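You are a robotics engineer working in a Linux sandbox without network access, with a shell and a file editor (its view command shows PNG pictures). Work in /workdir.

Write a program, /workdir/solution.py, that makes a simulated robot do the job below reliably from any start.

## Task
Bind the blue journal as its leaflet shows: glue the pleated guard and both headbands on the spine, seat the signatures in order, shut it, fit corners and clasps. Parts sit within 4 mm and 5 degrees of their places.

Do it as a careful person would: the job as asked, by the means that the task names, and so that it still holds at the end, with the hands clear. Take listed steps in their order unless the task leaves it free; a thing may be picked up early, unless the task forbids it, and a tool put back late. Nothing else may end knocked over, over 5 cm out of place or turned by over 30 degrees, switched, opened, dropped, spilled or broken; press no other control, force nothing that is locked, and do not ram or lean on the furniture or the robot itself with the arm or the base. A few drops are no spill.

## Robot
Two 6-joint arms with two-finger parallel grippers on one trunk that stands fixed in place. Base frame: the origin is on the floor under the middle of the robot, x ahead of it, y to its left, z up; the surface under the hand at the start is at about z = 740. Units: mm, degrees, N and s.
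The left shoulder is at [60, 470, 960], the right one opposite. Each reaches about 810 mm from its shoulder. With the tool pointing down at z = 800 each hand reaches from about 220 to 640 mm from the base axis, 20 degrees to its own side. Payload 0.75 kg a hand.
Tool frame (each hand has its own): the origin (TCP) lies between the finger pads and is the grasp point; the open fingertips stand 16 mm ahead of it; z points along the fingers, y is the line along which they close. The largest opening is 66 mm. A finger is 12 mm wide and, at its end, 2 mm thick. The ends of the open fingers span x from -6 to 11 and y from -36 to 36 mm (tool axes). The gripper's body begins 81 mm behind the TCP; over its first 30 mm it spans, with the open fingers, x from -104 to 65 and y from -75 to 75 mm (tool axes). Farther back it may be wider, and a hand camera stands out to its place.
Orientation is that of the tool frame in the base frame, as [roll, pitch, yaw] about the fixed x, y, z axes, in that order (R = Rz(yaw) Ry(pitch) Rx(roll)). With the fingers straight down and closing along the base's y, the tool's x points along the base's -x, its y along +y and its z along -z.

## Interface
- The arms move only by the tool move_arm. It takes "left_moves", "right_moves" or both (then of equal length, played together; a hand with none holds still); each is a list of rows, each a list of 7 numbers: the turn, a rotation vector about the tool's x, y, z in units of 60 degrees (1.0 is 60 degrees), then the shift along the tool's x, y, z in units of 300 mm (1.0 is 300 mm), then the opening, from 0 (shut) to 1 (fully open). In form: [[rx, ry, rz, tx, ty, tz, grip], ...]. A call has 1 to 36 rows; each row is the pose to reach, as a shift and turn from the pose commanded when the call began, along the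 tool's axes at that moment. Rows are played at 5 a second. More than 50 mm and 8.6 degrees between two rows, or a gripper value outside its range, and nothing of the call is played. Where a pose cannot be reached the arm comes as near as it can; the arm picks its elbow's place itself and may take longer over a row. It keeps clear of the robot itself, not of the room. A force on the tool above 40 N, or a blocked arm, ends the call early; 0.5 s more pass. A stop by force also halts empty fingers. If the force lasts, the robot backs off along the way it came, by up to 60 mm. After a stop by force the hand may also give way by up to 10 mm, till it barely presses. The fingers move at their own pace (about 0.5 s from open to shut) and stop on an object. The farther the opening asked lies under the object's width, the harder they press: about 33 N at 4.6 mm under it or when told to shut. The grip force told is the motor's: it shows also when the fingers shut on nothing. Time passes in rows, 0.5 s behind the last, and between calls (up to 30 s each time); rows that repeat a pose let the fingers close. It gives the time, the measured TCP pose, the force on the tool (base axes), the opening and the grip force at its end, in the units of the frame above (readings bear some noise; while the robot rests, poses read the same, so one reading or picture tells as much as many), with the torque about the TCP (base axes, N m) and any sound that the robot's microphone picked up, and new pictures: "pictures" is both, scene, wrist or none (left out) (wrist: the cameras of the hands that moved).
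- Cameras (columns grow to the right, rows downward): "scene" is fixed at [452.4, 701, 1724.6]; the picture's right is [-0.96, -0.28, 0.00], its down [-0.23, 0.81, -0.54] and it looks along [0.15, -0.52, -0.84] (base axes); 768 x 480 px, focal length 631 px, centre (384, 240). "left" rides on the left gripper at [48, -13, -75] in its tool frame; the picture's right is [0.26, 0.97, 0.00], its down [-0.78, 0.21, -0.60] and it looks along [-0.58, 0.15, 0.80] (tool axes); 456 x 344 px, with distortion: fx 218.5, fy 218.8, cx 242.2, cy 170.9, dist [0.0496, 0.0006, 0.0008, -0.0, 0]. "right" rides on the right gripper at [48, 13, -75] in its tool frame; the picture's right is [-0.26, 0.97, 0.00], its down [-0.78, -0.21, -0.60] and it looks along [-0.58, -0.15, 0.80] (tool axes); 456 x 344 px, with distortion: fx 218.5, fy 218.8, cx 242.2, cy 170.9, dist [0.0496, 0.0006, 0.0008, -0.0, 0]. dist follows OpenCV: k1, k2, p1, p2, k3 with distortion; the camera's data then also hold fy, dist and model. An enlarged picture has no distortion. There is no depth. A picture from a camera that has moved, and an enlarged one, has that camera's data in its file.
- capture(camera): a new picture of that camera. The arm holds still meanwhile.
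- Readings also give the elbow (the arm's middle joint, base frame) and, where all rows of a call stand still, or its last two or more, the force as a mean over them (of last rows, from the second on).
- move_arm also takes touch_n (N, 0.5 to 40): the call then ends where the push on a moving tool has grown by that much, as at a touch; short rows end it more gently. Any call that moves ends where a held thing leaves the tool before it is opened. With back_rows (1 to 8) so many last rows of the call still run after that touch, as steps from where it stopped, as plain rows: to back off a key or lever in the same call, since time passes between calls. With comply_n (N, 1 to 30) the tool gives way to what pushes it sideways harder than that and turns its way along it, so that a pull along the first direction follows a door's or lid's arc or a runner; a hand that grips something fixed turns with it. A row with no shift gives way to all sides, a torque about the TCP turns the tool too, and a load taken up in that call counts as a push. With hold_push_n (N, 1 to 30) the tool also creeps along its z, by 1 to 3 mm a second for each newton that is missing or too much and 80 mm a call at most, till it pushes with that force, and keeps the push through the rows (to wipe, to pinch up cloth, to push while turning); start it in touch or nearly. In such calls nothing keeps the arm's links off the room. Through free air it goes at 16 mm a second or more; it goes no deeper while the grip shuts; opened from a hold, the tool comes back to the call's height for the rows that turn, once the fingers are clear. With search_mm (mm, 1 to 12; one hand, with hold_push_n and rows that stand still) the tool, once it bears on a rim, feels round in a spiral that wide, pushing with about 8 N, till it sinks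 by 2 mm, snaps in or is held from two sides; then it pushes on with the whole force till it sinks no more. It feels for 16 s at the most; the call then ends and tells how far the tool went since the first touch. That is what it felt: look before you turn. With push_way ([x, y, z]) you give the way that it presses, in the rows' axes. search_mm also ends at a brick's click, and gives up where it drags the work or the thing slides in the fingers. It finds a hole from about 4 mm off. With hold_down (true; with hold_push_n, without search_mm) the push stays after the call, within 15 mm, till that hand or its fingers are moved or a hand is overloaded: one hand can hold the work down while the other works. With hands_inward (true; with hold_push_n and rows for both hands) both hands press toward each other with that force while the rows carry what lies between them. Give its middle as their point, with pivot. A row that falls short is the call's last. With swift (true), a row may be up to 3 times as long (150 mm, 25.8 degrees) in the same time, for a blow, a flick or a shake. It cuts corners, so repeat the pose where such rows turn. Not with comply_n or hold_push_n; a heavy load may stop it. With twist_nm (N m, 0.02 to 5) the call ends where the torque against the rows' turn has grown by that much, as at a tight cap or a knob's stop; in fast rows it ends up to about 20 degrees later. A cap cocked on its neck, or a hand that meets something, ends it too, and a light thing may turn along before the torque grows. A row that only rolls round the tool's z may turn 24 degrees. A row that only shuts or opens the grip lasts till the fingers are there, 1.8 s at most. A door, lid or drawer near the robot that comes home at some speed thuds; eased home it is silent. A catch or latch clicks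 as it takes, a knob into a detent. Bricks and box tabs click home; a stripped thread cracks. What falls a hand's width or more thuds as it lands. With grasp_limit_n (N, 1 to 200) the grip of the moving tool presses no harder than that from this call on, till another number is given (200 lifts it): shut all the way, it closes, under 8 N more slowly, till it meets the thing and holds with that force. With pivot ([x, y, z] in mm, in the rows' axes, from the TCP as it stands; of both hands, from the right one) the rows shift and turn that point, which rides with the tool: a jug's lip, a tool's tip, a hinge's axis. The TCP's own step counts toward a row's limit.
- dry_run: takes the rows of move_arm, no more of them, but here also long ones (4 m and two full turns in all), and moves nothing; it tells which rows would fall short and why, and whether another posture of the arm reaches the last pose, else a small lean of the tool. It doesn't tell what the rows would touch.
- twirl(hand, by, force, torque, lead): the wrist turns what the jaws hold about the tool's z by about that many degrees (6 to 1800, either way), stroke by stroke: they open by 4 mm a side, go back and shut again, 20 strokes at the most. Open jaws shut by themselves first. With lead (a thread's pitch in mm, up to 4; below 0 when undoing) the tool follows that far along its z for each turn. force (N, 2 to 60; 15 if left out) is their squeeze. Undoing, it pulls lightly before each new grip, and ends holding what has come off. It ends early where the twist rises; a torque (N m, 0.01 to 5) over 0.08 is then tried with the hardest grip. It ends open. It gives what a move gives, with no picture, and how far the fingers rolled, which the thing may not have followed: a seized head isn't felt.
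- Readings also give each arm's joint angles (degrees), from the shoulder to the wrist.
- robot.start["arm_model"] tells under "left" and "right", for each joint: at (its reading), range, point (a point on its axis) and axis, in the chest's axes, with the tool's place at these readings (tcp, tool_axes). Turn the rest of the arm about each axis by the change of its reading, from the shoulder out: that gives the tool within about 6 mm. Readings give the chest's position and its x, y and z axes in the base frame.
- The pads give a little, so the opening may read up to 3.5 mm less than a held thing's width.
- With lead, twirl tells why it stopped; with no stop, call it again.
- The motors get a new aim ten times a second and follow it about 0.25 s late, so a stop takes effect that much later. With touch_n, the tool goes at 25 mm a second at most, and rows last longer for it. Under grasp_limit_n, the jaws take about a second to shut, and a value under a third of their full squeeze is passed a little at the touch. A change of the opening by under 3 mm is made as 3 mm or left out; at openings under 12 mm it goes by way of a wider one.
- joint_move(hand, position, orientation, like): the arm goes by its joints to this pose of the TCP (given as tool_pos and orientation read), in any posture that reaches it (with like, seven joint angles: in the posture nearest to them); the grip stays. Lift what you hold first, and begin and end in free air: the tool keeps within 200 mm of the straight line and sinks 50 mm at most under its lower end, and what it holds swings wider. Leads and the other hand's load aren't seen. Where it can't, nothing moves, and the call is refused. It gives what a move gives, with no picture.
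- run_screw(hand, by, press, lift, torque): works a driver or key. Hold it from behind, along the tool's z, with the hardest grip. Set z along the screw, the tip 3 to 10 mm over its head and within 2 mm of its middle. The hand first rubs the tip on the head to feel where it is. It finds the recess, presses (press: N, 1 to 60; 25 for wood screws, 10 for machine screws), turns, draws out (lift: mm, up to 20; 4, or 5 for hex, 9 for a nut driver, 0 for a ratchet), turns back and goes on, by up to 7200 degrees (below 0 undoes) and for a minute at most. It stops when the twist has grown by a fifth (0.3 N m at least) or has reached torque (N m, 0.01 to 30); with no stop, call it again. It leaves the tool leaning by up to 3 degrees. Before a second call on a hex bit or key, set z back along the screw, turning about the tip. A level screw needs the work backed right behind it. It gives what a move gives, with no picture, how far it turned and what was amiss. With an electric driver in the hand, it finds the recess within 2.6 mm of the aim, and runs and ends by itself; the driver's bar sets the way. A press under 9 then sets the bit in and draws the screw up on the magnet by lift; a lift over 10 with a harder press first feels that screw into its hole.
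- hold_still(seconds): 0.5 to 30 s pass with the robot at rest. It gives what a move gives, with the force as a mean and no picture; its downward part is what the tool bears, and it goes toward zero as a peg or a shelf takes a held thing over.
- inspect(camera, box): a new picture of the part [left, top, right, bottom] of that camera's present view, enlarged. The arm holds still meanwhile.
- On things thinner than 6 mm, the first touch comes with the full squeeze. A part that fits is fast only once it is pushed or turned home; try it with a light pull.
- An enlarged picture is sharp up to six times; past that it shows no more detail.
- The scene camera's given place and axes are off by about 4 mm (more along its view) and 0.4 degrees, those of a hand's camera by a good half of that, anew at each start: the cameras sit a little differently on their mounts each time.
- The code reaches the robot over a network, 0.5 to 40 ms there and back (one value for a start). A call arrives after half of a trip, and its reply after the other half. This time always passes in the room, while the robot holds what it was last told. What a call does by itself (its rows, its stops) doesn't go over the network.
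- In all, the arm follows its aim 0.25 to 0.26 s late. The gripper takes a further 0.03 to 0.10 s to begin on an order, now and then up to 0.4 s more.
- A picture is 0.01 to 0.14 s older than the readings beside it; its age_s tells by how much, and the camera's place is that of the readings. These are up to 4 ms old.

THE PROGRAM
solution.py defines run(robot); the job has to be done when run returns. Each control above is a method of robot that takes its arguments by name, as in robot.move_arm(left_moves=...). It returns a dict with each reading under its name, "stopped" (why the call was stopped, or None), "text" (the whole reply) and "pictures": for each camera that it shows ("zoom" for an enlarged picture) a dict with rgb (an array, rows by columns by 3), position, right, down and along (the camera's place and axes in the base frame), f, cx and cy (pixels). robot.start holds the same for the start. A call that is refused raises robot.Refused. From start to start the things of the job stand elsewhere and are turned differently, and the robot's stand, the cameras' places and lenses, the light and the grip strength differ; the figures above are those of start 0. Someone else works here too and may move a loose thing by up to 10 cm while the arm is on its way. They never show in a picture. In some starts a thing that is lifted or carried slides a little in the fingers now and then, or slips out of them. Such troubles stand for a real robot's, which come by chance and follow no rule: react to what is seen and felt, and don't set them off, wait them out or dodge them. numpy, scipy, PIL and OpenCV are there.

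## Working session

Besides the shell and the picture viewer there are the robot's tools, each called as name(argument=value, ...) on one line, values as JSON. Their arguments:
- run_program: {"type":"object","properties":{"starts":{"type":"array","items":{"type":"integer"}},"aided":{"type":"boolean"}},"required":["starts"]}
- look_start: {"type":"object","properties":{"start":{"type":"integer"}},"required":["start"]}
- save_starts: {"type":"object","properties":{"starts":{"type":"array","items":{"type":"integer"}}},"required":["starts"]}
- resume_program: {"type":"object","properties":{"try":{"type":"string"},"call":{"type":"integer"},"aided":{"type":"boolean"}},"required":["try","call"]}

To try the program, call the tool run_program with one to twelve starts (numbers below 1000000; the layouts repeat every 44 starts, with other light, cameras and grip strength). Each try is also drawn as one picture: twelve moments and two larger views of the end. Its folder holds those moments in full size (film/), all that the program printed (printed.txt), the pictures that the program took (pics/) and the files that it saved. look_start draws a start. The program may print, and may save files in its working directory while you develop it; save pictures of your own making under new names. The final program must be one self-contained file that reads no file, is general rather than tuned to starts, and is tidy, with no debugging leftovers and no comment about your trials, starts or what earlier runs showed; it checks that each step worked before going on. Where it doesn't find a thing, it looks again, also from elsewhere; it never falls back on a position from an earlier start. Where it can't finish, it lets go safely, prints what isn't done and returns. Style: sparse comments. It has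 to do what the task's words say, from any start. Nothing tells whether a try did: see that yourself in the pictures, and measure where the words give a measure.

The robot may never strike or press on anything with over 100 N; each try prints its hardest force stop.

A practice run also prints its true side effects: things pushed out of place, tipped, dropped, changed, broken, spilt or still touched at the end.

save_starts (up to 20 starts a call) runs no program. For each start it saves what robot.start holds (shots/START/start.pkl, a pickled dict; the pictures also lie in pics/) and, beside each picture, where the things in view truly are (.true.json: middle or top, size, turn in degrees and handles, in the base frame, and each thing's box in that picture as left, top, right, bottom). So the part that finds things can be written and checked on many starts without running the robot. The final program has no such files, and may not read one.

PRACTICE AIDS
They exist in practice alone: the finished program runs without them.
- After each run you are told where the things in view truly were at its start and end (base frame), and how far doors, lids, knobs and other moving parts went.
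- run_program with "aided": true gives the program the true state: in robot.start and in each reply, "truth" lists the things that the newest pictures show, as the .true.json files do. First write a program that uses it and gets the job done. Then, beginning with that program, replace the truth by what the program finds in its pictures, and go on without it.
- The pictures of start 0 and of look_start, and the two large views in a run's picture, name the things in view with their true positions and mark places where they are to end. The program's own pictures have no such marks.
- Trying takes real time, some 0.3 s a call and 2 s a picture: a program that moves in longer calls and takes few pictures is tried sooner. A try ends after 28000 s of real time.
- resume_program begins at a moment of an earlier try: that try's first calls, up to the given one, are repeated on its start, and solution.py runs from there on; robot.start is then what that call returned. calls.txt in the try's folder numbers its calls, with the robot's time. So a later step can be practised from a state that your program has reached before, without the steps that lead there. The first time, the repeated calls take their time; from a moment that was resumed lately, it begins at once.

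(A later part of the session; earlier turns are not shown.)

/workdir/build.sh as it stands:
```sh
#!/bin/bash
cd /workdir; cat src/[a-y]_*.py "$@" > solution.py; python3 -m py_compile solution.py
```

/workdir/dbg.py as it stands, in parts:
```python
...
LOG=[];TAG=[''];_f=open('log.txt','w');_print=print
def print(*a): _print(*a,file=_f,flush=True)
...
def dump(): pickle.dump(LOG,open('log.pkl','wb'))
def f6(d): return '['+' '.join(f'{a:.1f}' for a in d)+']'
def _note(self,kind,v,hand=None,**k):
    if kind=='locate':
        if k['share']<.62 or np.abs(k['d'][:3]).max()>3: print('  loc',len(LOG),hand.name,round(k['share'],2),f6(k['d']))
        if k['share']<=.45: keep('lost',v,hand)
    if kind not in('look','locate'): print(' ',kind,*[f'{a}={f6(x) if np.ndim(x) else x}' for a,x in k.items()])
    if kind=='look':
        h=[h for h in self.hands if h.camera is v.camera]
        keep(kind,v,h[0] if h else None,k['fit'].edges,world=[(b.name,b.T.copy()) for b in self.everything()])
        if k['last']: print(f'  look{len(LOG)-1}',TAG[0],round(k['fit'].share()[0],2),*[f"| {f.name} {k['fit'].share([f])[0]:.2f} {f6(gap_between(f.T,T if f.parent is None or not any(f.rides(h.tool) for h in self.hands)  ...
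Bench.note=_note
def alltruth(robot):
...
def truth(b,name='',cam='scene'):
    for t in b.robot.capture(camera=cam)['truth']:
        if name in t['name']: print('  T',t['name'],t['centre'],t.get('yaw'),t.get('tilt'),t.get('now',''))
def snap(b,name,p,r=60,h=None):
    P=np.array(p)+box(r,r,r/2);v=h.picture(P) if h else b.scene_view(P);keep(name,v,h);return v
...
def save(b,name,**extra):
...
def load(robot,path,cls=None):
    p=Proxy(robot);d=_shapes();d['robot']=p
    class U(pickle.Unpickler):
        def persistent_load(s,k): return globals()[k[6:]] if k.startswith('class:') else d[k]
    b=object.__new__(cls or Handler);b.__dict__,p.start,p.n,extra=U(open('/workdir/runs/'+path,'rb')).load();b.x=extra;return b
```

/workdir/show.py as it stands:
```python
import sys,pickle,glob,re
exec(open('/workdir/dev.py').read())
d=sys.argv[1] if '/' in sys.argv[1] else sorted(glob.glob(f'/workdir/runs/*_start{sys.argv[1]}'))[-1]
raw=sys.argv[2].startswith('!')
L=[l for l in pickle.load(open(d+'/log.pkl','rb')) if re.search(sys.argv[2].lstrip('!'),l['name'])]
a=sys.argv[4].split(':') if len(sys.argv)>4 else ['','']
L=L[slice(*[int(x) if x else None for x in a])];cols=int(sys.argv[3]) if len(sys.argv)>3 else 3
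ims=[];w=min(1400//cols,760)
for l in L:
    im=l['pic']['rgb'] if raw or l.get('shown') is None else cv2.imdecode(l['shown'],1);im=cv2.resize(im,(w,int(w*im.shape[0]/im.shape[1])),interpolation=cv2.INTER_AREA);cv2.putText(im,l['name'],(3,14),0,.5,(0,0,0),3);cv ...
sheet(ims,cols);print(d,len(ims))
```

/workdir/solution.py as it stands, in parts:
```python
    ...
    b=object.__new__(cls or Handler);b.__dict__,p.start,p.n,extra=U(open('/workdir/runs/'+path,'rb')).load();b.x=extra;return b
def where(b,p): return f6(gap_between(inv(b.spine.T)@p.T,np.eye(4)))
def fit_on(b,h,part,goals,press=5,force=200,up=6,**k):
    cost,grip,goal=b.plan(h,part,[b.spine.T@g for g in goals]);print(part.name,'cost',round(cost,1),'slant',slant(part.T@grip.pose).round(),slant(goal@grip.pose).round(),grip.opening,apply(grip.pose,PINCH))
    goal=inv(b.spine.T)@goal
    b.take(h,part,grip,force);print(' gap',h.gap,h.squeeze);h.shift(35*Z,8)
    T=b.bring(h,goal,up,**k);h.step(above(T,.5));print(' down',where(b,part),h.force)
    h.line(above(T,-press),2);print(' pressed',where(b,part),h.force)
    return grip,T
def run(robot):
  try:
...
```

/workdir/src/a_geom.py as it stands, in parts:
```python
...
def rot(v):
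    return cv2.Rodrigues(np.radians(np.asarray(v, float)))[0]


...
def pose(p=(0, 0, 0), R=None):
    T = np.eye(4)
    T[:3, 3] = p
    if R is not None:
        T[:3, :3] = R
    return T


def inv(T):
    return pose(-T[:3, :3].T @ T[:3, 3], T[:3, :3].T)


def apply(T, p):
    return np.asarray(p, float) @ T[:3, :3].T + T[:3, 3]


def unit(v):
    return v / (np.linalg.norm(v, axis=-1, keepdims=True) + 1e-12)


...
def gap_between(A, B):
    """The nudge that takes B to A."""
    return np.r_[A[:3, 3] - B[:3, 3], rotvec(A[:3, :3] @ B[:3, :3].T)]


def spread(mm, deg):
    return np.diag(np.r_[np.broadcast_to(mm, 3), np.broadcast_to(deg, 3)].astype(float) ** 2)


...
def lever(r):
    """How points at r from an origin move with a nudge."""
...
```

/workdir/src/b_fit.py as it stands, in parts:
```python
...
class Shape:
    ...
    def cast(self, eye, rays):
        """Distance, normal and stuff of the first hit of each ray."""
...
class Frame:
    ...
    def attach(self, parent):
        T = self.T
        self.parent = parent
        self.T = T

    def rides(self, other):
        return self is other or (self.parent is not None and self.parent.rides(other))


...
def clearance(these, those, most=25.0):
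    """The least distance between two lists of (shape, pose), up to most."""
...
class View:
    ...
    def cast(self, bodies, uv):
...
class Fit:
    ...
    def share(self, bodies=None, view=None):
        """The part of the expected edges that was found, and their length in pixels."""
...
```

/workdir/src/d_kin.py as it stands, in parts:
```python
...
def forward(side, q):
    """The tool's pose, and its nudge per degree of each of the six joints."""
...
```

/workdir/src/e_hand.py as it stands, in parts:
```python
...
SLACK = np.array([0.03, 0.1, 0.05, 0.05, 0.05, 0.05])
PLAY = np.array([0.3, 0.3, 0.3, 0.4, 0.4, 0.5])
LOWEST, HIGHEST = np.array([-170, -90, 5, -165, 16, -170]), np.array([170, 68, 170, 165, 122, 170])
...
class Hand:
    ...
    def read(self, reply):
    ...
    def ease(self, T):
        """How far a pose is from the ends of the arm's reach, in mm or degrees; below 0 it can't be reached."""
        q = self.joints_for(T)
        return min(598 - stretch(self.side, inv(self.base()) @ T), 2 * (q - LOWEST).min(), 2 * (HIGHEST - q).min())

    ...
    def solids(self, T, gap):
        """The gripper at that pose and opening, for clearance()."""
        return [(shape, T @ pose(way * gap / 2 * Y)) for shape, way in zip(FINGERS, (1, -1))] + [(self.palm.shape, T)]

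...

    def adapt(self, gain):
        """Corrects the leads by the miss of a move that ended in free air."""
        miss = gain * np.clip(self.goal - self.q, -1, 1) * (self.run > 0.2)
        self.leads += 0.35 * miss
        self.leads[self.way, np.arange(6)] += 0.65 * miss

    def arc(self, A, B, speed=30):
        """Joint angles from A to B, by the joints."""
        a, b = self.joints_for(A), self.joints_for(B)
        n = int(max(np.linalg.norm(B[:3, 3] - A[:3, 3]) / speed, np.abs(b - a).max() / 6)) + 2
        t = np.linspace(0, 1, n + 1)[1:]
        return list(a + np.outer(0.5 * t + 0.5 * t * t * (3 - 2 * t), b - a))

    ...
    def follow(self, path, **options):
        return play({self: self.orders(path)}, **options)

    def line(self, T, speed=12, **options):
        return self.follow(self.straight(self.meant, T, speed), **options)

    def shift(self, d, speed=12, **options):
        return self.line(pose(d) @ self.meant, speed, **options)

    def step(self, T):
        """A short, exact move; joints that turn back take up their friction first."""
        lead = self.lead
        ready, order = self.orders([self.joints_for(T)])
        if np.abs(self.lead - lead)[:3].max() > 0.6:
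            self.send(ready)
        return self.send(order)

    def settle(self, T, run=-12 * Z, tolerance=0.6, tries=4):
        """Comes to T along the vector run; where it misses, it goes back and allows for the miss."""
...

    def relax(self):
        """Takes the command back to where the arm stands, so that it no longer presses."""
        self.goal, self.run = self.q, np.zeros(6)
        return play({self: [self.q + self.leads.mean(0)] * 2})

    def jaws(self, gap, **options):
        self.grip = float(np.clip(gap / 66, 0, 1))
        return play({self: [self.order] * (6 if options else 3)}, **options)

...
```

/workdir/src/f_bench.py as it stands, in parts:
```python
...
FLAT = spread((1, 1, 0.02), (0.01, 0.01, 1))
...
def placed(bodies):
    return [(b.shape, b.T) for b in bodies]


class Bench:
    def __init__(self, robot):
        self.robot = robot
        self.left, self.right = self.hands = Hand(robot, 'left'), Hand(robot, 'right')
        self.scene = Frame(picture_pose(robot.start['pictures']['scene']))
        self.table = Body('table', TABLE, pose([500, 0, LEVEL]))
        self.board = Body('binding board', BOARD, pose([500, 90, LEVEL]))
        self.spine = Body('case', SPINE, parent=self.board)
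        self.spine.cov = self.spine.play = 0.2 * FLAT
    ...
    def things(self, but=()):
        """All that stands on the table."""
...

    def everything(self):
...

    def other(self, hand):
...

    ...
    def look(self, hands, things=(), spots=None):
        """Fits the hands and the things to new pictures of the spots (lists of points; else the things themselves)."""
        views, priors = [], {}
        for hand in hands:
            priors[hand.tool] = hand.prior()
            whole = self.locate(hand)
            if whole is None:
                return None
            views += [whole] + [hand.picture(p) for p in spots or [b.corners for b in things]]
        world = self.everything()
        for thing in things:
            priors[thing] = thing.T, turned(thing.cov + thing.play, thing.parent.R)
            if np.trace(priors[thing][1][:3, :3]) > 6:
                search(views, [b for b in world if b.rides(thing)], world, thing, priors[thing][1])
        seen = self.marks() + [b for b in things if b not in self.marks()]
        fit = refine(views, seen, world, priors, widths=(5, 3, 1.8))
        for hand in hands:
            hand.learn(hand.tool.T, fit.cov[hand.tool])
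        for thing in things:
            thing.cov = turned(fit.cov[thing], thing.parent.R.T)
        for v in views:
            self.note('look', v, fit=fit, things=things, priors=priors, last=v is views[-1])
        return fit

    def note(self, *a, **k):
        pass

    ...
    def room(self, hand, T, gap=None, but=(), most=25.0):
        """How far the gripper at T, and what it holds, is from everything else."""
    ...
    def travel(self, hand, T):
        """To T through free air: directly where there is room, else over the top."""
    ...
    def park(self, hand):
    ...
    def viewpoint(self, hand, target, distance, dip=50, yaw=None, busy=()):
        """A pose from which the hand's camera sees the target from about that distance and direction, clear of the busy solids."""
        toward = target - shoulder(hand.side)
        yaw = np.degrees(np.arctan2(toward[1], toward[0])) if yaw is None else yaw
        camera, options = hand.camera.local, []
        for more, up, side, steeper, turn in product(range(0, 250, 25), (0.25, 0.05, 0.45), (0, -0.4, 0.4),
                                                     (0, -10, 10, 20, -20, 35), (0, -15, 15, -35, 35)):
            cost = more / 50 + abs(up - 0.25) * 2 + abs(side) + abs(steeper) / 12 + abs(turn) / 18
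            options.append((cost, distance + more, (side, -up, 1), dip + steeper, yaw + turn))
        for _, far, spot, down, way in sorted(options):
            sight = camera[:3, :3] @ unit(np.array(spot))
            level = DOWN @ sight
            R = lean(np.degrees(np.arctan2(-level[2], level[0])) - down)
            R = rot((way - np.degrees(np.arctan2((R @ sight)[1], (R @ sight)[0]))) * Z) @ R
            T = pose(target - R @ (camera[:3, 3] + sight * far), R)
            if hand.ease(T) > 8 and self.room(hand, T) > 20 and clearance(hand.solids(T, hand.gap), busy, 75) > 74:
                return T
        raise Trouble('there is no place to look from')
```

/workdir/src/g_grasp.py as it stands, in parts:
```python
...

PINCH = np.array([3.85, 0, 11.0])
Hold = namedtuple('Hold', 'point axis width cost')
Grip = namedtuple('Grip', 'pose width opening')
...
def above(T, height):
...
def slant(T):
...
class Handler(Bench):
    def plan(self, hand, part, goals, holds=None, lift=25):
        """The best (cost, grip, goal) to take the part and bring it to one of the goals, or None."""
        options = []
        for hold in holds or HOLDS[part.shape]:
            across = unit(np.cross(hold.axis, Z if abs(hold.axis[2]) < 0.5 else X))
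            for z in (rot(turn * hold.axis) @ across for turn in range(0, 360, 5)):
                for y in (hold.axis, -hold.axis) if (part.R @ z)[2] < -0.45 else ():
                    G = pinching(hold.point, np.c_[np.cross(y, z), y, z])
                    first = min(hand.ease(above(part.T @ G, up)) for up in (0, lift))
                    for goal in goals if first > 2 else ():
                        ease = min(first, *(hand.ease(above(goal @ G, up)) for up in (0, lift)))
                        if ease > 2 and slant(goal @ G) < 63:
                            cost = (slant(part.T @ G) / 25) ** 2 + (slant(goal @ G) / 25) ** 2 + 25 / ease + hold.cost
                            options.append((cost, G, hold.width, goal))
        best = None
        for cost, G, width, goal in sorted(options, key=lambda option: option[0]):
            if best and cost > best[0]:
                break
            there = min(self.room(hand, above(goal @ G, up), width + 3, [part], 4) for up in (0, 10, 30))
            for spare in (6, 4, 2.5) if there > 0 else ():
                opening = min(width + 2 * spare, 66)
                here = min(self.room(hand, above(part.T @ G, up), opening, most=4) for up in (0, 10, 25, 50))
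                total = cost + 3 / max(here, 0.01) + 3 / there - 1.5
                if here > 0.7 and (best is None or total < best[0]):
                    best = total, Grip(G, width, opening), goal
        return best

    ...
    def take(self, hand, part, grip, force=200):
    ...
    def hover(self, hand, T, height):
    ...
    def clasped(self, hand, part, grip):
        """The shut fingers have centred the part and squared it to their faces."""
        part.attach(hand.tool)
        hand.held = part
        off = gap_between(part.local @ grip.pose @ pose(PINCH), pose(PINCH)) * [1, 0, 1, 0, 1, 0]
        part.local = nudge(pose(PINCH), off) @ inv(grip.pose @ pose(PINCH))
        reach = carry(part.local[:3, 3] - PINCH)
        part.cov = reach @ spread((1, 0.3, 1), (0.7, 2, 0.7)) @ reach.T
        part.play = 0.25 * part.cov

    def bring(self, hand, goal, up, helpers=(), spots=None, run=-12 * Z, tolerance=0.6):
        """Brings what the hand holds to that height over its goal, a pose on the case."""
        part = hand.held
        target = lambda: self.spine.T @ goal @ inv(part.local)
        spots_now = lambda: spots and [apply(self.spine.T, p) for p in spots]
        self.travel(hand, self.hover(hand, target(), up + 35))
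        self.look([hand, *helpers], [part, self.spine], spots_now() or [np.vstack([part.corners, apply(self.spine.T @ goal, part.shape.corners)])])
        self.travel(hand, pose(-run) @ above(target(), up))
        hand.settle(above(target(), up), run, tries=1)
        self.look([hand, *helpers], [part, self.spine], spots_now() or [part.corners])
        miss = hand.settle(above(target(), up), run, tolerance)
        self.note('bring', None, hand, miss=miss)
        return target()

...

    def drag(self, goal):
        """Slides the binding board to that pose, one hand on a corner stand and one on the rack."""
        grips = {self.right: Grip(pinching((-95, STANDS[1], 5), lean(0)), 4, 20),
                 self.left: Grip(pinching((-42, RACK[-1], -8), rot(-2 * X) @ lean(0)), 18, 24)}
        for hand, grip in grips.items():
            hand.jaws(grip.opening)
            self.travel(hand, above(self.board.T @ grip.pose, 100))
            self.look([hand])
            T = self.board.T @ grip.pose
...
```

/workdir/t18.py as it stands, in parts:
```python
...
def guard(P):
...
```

View /workdir/v/m.png

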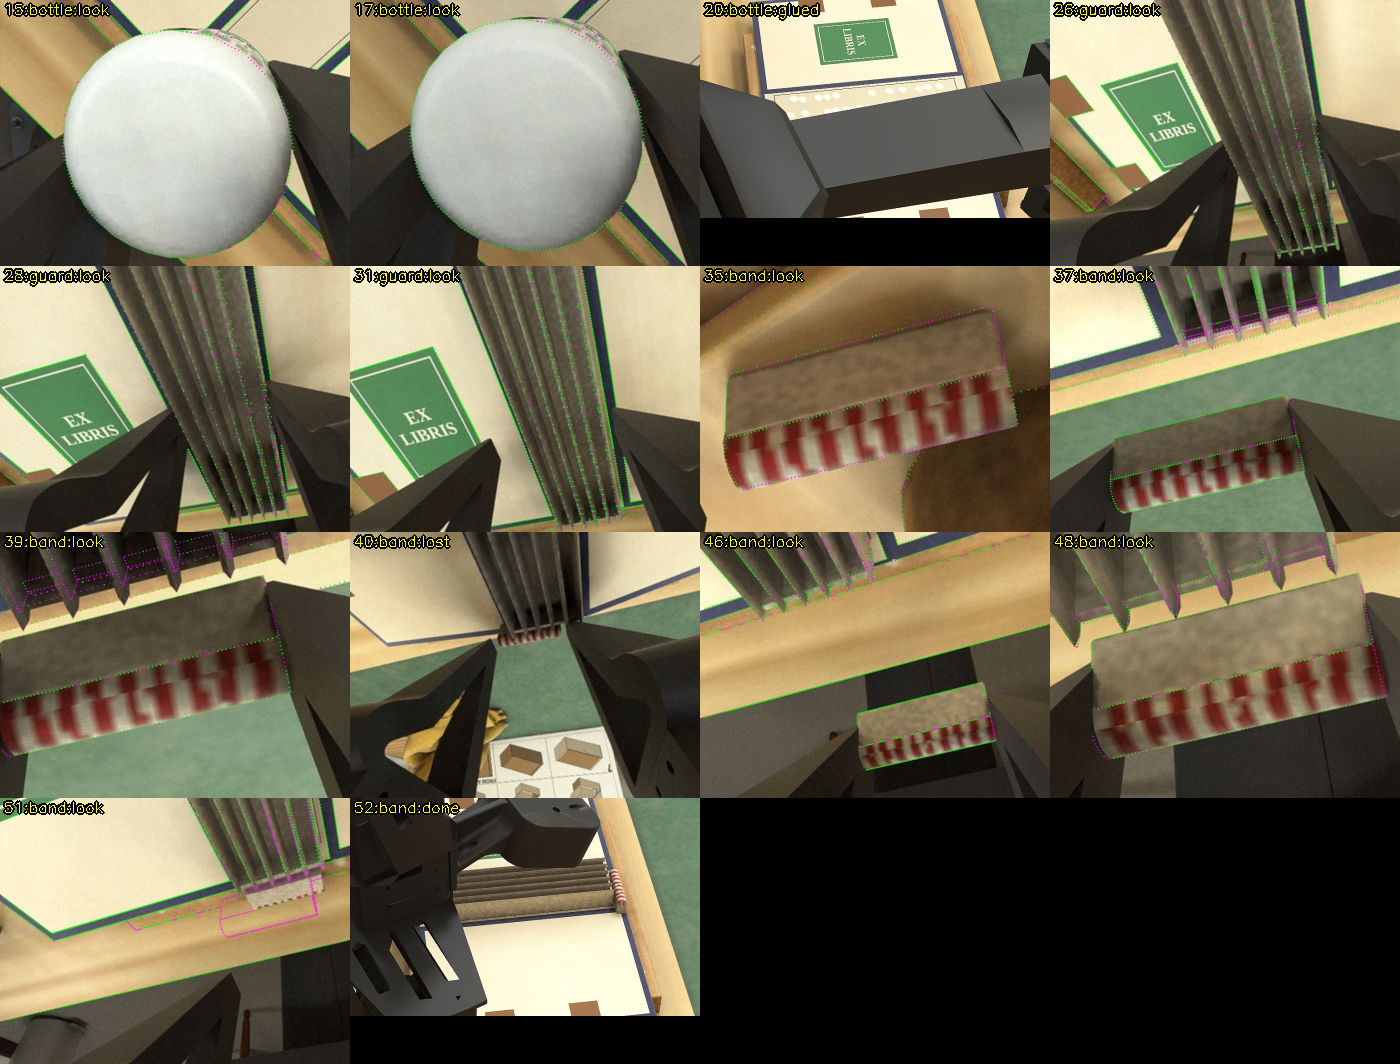

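```bash
cd /workdir && awk '$1>=232 && $1<=268 {printf "%s %s %s | ", $1,$2,$4}' runs/022_start7/calls.txt; ls runs/022_start7/film; ls runs/022_start7
```

```text
232 300.8 joint_move | 233 302.8 move_arm | 234 304.5 move_arm | 235 308.8 move_arm | 236 312.7 move_arm | 237 312.8 inspect | 238 312.9 inspect | 239 315.3 move_arm | 240 316.4 move_arm | 241 317.2 joint_move | 242 317.9 joint_move | 243 318.0 inspect | 244 318.1 inspect | 245 323.5 move_arm | 246 324.3 joint_move | 247 325.6 move_arm | 248 326.4 joint_move | 249 327.2 joint_move | 250 328.5 move_arm | 251 329.4 joint_move | 252 330.2 joint_move | 253 331.9 move_arm | 254 332.7 joint_move | 255 333.4 joint_move | 256 334.3 joint_move | 257 335.8 move_arm | 258 339.3 hold_still | 259 340.3 move_arm | 260 341.6 move_arm | 261 343.5 move_arm | 262 343.6 inspect | 263 347.3 move_arm | 264 352.4 move_arm | 265 352.4 inspect | 266 352.6 inspect | 267 354.2 move_arm | 268 355.3 move_arm | 00_0s.png
01_21s.png
02_47s.png
03_70s.png
04_93s.png
05_120s.png
06_159s.png
07_199s.png
08_237s.png
09_293s.png
10_362s.png
11_423s.png
calls.txt
ck_bands.pkl
ck_dragged.pkl
ck_glued.pkl
ck_guard.pkl
film
film.png
log.pkl
log.txt
pics
printed.txt
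solution.py
```

View /workdir/runs/022_start7/film.png

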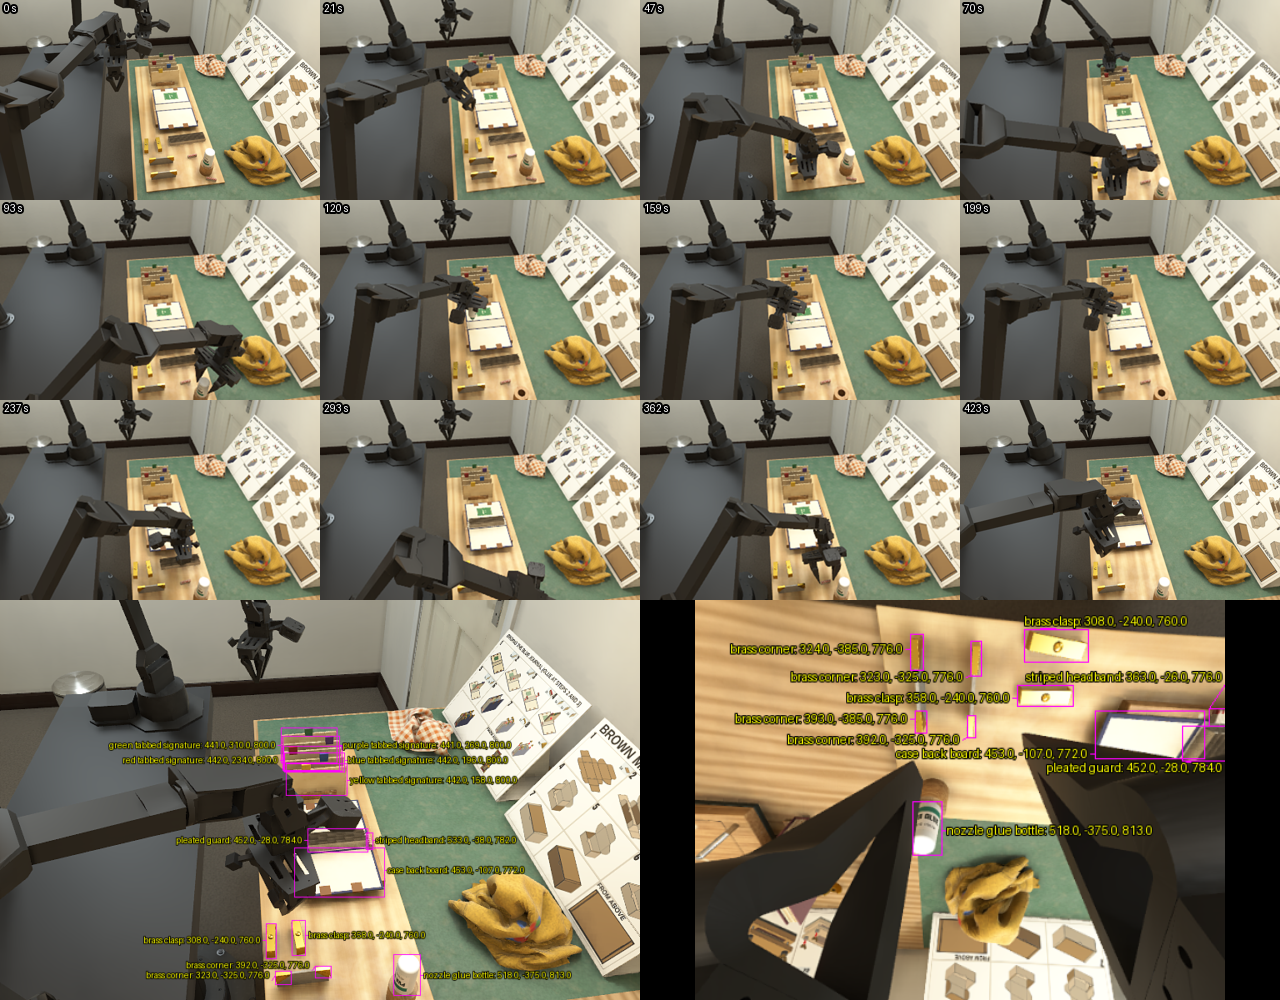

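```bash
cd /workdir && python3 - <<'E'
p='src/e_hand.py';s=open(p).read()
a=s.index('    def adapt(');b=s.index('    def arc(')
s=s[:a]+'''    def adapt(self, gain):
        """Corrects the leads by the miss of a move that ended in free air."""
        weight = np.array([1, 1, 1, 2.5, 2.5, 2.5])
        J = forward(self.side, self.q)[1] * weight[:, None] * (self.run > 0.2)
        change = np.linalg.solve(J.T @ J + 2 * np.eye(6), J.T @ (weight * gap_between(self.meant, self.tool.T)))
        change *= gain / max(np.abs(change).max(), 1)
        self.leads += 0.35 * change
        self.leads[self.way, np.arange(6)] += 0.65 * change

'''+s[b:]
s=s.replace('''    def relax(self):''','''    def press(self, force, at=PINCH, rows=4):
        """Pushes with about that force (base axes) at a point of the tool, by leading the soft joints."""
        J = lever(self.tool.R @ at) @ forward(self.side, self.q)[1]
        self.goal = self.q
        return self.follow(list(self.q + np.outer(np.arange(1, rows + 1) / rows, J.T @ force / STIFFNESS)))

    def relax(self):''')
s=s.replace("PLAY = np.array(","STIFFNESS = np.array([13, 81, 69, 3, 11, 3])\nPINCH = np.array([3.85, 0, 11.0])\nPLAY = np.array(")
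open(p,'w').write(s)

p='src/f_bench.py';s=open(p).read()
s=s.replace("(0.25, 0.05, 0.45)","(0.4, 0.25, 0.55)").replace("abs(up - 0.25) * 2","abs(up - 0.4) * 3")
s=s.replace('''            if hand.ease(T) > 8 and self.room(hand, T) > 20 and clearance(hand.solids(T, hand.gap), busy, 75) > 74:
                return T
''','''            if (hand.ease(T) > 8 and in_sight(apply(T, camera[:3, 3]), target, placed(self.things()), 15)
                    and self.room(hand, T) > 20 and clearance(hand.solids(T, hand.gap), busy, 75) > 74):
                return T
''')
s=s.replace('''class Bench:''','''def in_sight(eye, target, solids, but):
    """Whether nothing lies between the eye and the target, but within that distance of it."""
    far = np.linalg.norm(target - eye)
    return all(shape.cast(apply(inv(T), eye), ((target - eye) / far @ T[:3, :3])[None])[0][0] > far - but for shape, T in solids)


class Bench:''')
open(p,'w').write(s)

p='src/g_grasp.py';s=open(p).read()
s=s.replace("PINCH = np.array([3.85, 0, 11.0])\n","")
s=s.replace("25 / ease + hold.cost","50 / ease + hold.cost")
s=s.replace("spread((1, 0.3, 1), (0.7, 2, 0.7))","spread((0.7, 0.3, 0.7), (0.7, 1.2, 0.7))")
a=s.index('    def bring(');b=s.index('    def drag(')
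s=s[:a]+'''    def watch(self, hand, target, T, dip=25, yaw=None):
        """Sets the other hand where it sees the target while this one works at T."""
        helper = self.other(hand)
        busy = [solid for up in (0, 60) for solid in hand.solids(above(T, up), 66)]
        view = self.viewpoint(helper, target, 230, dip, -70 * helper.side if yaw is None else yaw, busy)
        if np.abs(gap_between(view, helper.meant)).max() > 8:
            self.travel(helper, view)
        return helper

    def bring(self, hand, goal, up, also=(), spots=None, run=-12 * Z, tolerance=0.6):
        """Brings what the hand holds to that height over its goal, a function that gives the pose it is to have."""
        part = hand.held
        target = lambda: goal() @ inv(part.local)
        spot = lambda: spots() if spots else [np.vstack([part.corners, apply(goal(), part.shape.corners)])]
        helper = self.watch(hand, apply(above(goal(), up), part.shape.middle if not spots else np.zeros(3)), target())
        self.travel(hand, self.hover(hand, pose(-2 * run * [1, 1, 0]) @ target(), up + 30))
        self.look([hand, helper], [part, self.spine, *also], spot())
        self.travel(hand, pose(-run) @ above(target(), up))
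        hand.settle(above(target(), up), run, tries=1)
        self.look([hand, helper], [part, self.spine, *also], spot())
        miss = hand.settle(above(target(), up), run, tolerance)
        self.note('bring', None, hand, miss=miss)
        return target()

    def release(self, hand, parent, gap, up=40, height=None):
        """Lets go; with height, the part then stands upright at that height in its parent."""
        part, hand.held = hand.held, None
        part.attach(parent)
        part.cov, part.play = spread(1, 1), spread(0.2, 0.2)
        if height is not None:
            part.local = pose([*part.local[:2, 3], height], rot(heading(part.local) * Z))
            part.cov, part.play = 2 * FLAT, 0.1 * FLAT
        hand.jaws(gap)
        hand.shift(up * Z, 8)

'''+s[b:]
open(p,'w').write(s)
p='src/a_geom.py';s=open(p).read()
s=s.replace('''def spread(''','''def heading(T):
    return np.degrees(np.arctan2(T[1, 0] - T[0, 1], T[0, 0] + T[1, 1]))


def spread(''')
open(p,'w').write(s)
s=open('dbg.py').read()
a=s.index("        if k['last']: print");b=s.index('Bench.note=')
s=s[:a]+'''        if k['last']: print(f'  look{len(LOG)-1}',TAG[0],round(k['fit'].share()[0],2),*[f"| {f.name} {k['fit'].share([x for x in self.everything() if x.rides(f)])[0]:.2f} {f6(gap_between(f.local,k['was'][f]))}" if isinstance(f,Body) else '| tool '+f6(gap_between(f.T,T)) for f,(T,c) in k['priors'].items()])
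'''+s[b:]
s+='''def where(b,p): return f6(gap_between(inv(b.spine.T)@p.T,np.eye(4)))
def fit_on(b,h,part,goals,press=5,force=200,up=6,lift=35,**k):
    cost,grip,goal=b.plan(h,part,[b.spine.T@g for g in goals]);print(part.name,'cost',round(cost,1),'slant',slant(part.T@grip.pose).round(),slant(goal@grip.pose).round(),'ease',round(h.ease(goal@grip.pose)),grip.opening,apply(grip.pose,PINCH))
    goal=inv(b.spine.T)@goal
    b.take(h,part,grip,force);print(' gap',h.gap,h.squeeze);h.shift(lift*Z,8)
    T=b.bring(h,lambda:b.spine.T@goal,up,**k);h.step(above(T,.5));print(' down',where(b,part),h.force)
    if press: h.press(-press*Z);print(' pressed',where(b,part),h.force)
    return grip,T
'''
open('dbg.py','w').write(s)
p='src/f_bench.py';s=open(p).read()
s=s.replace("        world = self.everything()\n        for thing in things:","        world = self.everything()\n        was = {t: t.local.copy() for t in things}\n        for thing in things:").replace("priors=priors, last","priors=priors, was=was, last")
open(p,'w').write(s)
E
cat > e.py <<'E'
def run(robot):
  try:
    b=load(robot,'022_start7/ck_dragged.pkl');l,r=b.hands;robot=b.robot
    TAG[0]='bottle';home=b.bottle.local.copy()
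    goals=[b.spine.T@pose([80,0,2],rot(a*Z)) for a in range(0,360,15)]
    cost,grip,goal=b.plan(r,b.bottle,goals,lift=50);R=goal[:3,:3];print('slant',slant(goal@grip.pose))
    b.take(r,b.bottle,grip,15);r.shift(50*Z,6)
    at=lambda p:pose(apply(b.spine.T,p),R)@inv(b.bottle.local)
    b.bring(r,lambda:pose(apply(b.spine.T,[-60,8,0]),R),8)
    r.line(at([-60,8,-6]),2,touch_n=3);z=apply(inv(b.spine.T),b.bottle.p);print('touch',z,r.force);r.shift(12*Z);r.step(r.tool.T)
    for A,B in(([-65,8],[65,8]),([-65,-8],[65,-8]),([80.5,-12],[80.5,12]),([-80.5,-12],[-80.5,12])):
        A,B=np.array([*A,2]),np.array([*B,2]);run=5*unit(B-A)-5*Z
        b.travel(r,at(A+20*Z));m=r.settle(at(A+6*Z),run,.8,2);r.step(at(A));o=[apply(inv(b.spine.T),b.bottle.p)]
        n=int(np.linalg.norm(B-A)/20)+1
        for k in range(n): r.line(at(A+(B-A)*(k+1)/n),3);r.adapt(.4);o.append(apply(inv(b.spine.T),b.bottle.p))
        print('bead',*map(f6,o));r.shift(15*Z)
    print('clock',r.reply['clock'])
    T=b.board.T@home@inv(b.bottle.local);b.travel(r,above(T,60));b.look([r],[b.bottle]);T=b.board.T@home@inv(b.bottle.local)
    print(r.settle(above(T,40)));r.line(above(T,1),5);b.release(r,b.board,46,50);truth(b,'bottle')
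    snap(b,'glued',b.spine.p,70,l);save(b,'glued')
    TAG[0]='guard';grip,T=fit_on(b,r,b.guard,[pose(),pose(R=rot(180*Z))],8);r.read(robot.hold_still(seconds=3));r.relax();b.release(r,b.spine,44,height=0);b.look([r,l],[b.guard,b.spine]);print(where(b,b.guard),'clock',r.reply['clock']);truth(b,'guard');save(b,'guard')
    for band,x in zip(b.bands,(81.3,-81.3)):
        x+=b.guard.local[0,3]*.7
        TAG[0]='band';grip,T=fit_on(b,r,band,[pose(x*X),pose(x*X,rot(180*Z))],6,up=21,also=[b.guard]);r.read(robot.hold_still(seconds=3));r.relax();b.release(r,b.spine,44,height=0);b.look([r,l],[band,b.spine]);print(where(b,band),'clock',r.reply['clock'])
    b.park(r);truth(b,'band');snap(b,'done',b.spine.p,70,l);save(b,'bands')
  finally: dump()
E
./build.sh dbg.py e.py
```

```text
(no output)
```

resume_program(try="022_start7", call=59, aided=true)

```text
start 7: the program crashed; ended at 285 s after 169 calls; force stops 0; side effects: none; picture: runs/023_start7/film.png
truly, at the start (base frame, mm): pleated guard middle [527.0, -120.0, 757.0], turned -88.0 degrees; striped headband middle [575.0, -311.0, 756.0], turned 160.0 degrees; striped headband middle [530.0, -205.0, 756.0], turned -174.0 degrees; red tabbed signature middle [492.0, 339.0, 800.0], turned -90.0 degrees; yellow tabbed signature middle [492.0, 263.0, 800.0], turned -90.0 degrees; green tabbed signature middle [492.0, 415.0, 800.0], turned -90.0 degrees; blue tabbed signature middle [492.0, 301.0, 800.0], turned -90.0 degrees; purple tabbed signature middle [492.0, 377.0, 800.0], turned -90.0 degrees; brass corner middle [442.0, -220.0, 776.0], turned -90.0 degrees; brass corner middle [373.0, -220.0, 776.0], turned 90.0 degrees; brass corner middle [442.0, -280.0, 776.0], turned -90.0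 degrees; brass corner middle [373.0, -280.0, 776.0], turned 90.0 degrees; brass clasp middle [407.0, -135.0, 760.0], turned -86.0 degrees; brass clasp middle [357.0, -135.0, 760.0], turned -95.0 degrees; case front board middle [502.0, 144.0, 772.0], turned to -0.0 degrees (shut 90.0, open 0.0); blue journal case middle [502.0, 65.0, 772.0], turned -90.0 degrees
truly, at the end (base frame, mm): pleated guard middle [451.0, -43.0, 784.0], turned -91.0 degrees; striped headband middle [481.0, -310.0, 756.0], turned -174.0 degrees; red tabbed signature middle [441.0, 234.0, 800.0], turned -90.0 degrees; yellow tabbed signature middle [442.0, 158.0, 800.0], turned -90.0 degrees; green tabbed signature middle [441.0, 310.0, 800.0], turned -90.0 degrees; blue tabbed signature middle [442.0, 196.0, 800.0], turned -90.0 degrees; purple tabbed signature middle [441.0, 269.0, 800.0], turned -90.0 degrees; brass corner middle [392.0, -325.0, 776.0], turned -90.0 degrees; brass corner middle [323.0, -326.0, 776.0], turned 90.0 degrees; brass corner middle [392.0, -385.0, 776.0], turned -90.0 degrees; brass clasp middle [358.0, -240.0, 760.0], turned -86.0 degrees; brass clasp middle [308.0, -241.0, 760.0], turned -95.0 degrees; blue journal case middle [451.0, -41.0, 772.0], turned -90.0 degrees; binding board middle [432.0, -40.0, 767.0], turned -90.0 degrees; case back board middle [452.0, -120.0, 772.0], turned to -0.0 degrees (shut 90.0, open 0.0); case front board middle [451.0, 38.0, 772.0], turned to -0.0 degrees (shut 90.0, open 0.0)
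truly, parts that move: case front board turns from 90 (shut) to 0 (open) degrees: -0 at the start, -0 to -0 on the way, -0 at the end; case back board turns from 90 (shut) to 0 (open) degrees: -0 at the start, -0 to -0 on the way, -0 at the end
Traceback (most recent call last):
  File "solution.py", line 1282, in run
    TAG[0]='band';grip,T=fit_on(b,r,band,[pose(x*X),pose(x*X,rot(180*Z))],6,up=21,also=[b.guard]);r.read(robot.hold_still(seconds=3));r.relax();b.release(r,b.spine,44,height=0);b.look([r,l],[band,b.spine]);print(where(b,band),'clock',r.reply['clock'])
                         ~~~~~~^^^^^^^^^^^^^^^^^^^^^^^^^^^^^^^^^^^^^^^^^^^^^^^^^^^^^^^^^^^^^^^^^^
  File "solution.py", line 1253, in fit_on
    cost,grip,goal=b.plan(h,part,[b.spine.T@g for g in goals]);print(part.name,'cost',round(cost,1),'slant',slant(part.T@grip.pose).round(),slant(goal@grip.pose).round(),'ease',round(h.ease(goal@grip.pose)),grip.opening,apply(grip.pose,PINCH))
    ^^^^^^^^^^^^^^
TypeError: cannot unpack non-iterable NoneType object
```

```bash
cd /workdir && ./lg 7 . 260
```

```text
slant 25.000000000122856
  look1 bottle 0.68 | tool [-0.0 0.5 0.4 -0.0 -0.2 0.1] | bottle 0.68 [0.4 -0.6 0.0 -1.1 -0.6 -0.0]
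  look3 bottle 0.72 | tool [-0.2 -0.2 -0.1 -0.1 -0.0 0.1] | bottle 0.73 [-0.0 -0.0 0.0 0.0 -0.0 0.0]
  take miss=[-0.0 -0.3 -0.0 -0.2 0.1 0.1] end=[0.0 -0.4 -0.6 -0.2 0.2 0.2] up=8
  look7 bottle 0.82 | tool [0.0 -0.1 0.8 -0.1 0.1 -0.1] | tool [-1.4 1.0 -2.4 0.1 -0.0 0.2] | bottle 0.66 [0.7 0.8 -0.5 -0.7 1.4 0.6] | case 0.87 [0.1 0.4 0.0 0.0 -0.0 0.1]
  look11 bottle 0.82 | tool [0.2 -0.8 -0.3 -0.0 -0.0 0.0] | tool [-0.1 0.2 -0.2 0.0 0.0 0.0] | bottle 0.67 [0.1 0.0 0.1 0.1 0.0 0.3] | case 0.86 [0.3 -0.6 0.0 -0.0 -0.0 0.0]
  bring miss=[0.5 -0.1 -0.6 0.1 0.1 0.0]
  >> 92 move_arm stopped in row 8 (right hand): the force on the tool changed by as much as was asked; the commanded pose now lies on the row's line, as far along as the tool got
touch [-61.01   7.64  -0.89] [-0.3 -0.8  0.7]
bead [-64.9 9.0 2.2] [-46.7 8.3 2.0] [-28.3 7.6 2.2] [-9.5 8.3 1.1] [8.6 8.9 1.0] [27.1 7.7 1.5] [46.0 7.7 1.9] [64.3 8.0 1.0]
bead [-64.5 -7.8 2.3] [-46.3 -7.3 1.7] [-27.9 -8.7 1.3] [-9.8 -7.6 2.1] [9.0 -8.3 2.1] [27.9 -9.0 0.7] [46.0 -8.3 1.8] [64.8 -8.3 1.3]
bead [80.6 -10.3 2.5] [80.2 -0.9 0.8] [80.0 12.0 1.5]
bead [-80.3 -11.1 2.5] [-81.2 -0.2 1.3] [-80.1 11.7 1.7]
clock 201.0
  look13 bottle 0.66 | tool [0.2 0.4 -0.2 -0.1 0.0 0.1] | bottle 0.67 [0.3 -0.2 -0.3 0.4 0.2 0.3]
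[-0.47 -0.01  0.05 -0.04  0.04  0.01]
  T nozzle glue bottle [518.0, -375.0, 813.0] -89.0 1 
CHECKPOINT glued call 172
guard cost 2.0 slant 5.0 5.0 ease 29 49.4 [0. 0. 9.]
  look16 guard 0.76 | tool [-0.1 -0.7 0.0 0.1 -0.3 -0.3] | guard 0.78 [0.7 -0.2 -0.1 0.0 -0.0 -0.3]
  look18 guard 0.76 | tool [0.2 -0.4 -0.0 0.2 0.1 -0.2] | guard 0.76 [-0.4 -0.2 -0.1 -0.0 -0.0 -0.1]
  take miss=[-0.1 0.5 -0.0 0.0 -0.1 -0.1] end=[0.1 0.5 -0.2 0.0 -0.2 -0.1] up=8
 gap 36.7 32.9
  look22 guard 0.82 | tool [-0.1 -1.4 0.2 0.2 0.1 0.1] | tool [0.3 -1.7 0.4 -0.1 -0.2 -0.0] | guard 0.77 [-0.4 -0.1 -0.4 0.4 0.3 0.1] | case 0.88 [-0.4 -0.8 0.0 0.0 -0.0 -0.1]
  look26 guard 0.74 | tool [0.6 -1.3 -0.7 0.4 0.2 -0.2] | tool [-0.2 -0.0 -0.3 -0.0 0.0 0.0] | guard 0.62 [-0.5 -0.1 1.7 -1.6 -0.6 -0.5] | case 0.86 [0.5 -1.1 0.0 -0.0 -0.0 -0.1]
  bring miss=[-0.1 -0.5 -0.9 -0.0 0.2 0.1]
 down [-0.7 0.0 0.1 -0.0 -0.2 -0.1] [1.1 0.9 2.1]
 pressed [-1.3 -0.9 -2.1 -0.2 0.1 -0.3] [ 6.1  4.9 11. ]
  loc 27 left 0.52 [-0.5 0.3 0.1 0.1 0.1 0.0]
  look32 guard 0.76 | tool [1.9 -4.3 0.7 -0.1 0.2 -0.3] | tool [0.7 -0.7 -0.8 0.1 0.2 -0.1] | guard 0.68 [0.9 -0.9 0.0 -0.0 -0.0 -0.5] | case 0.79 [0.7 -3.4 0.1 -0.0 -0.0 -0.2]
[-0.6 -2.2 0.0 -0.0 -0.0 -0.8] clock 282.7
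  T pleated guard [451.0, -43.0, 784.0] -91.0 1 
CHECKPOINT guard call 228
```

```bash
cd /workdir && python3 show.py 7 '^(14|19|20|21|22|23|24|25|26|29|30|31|32):' 4
```

```text
/workdir/runs/023_start7 13
```

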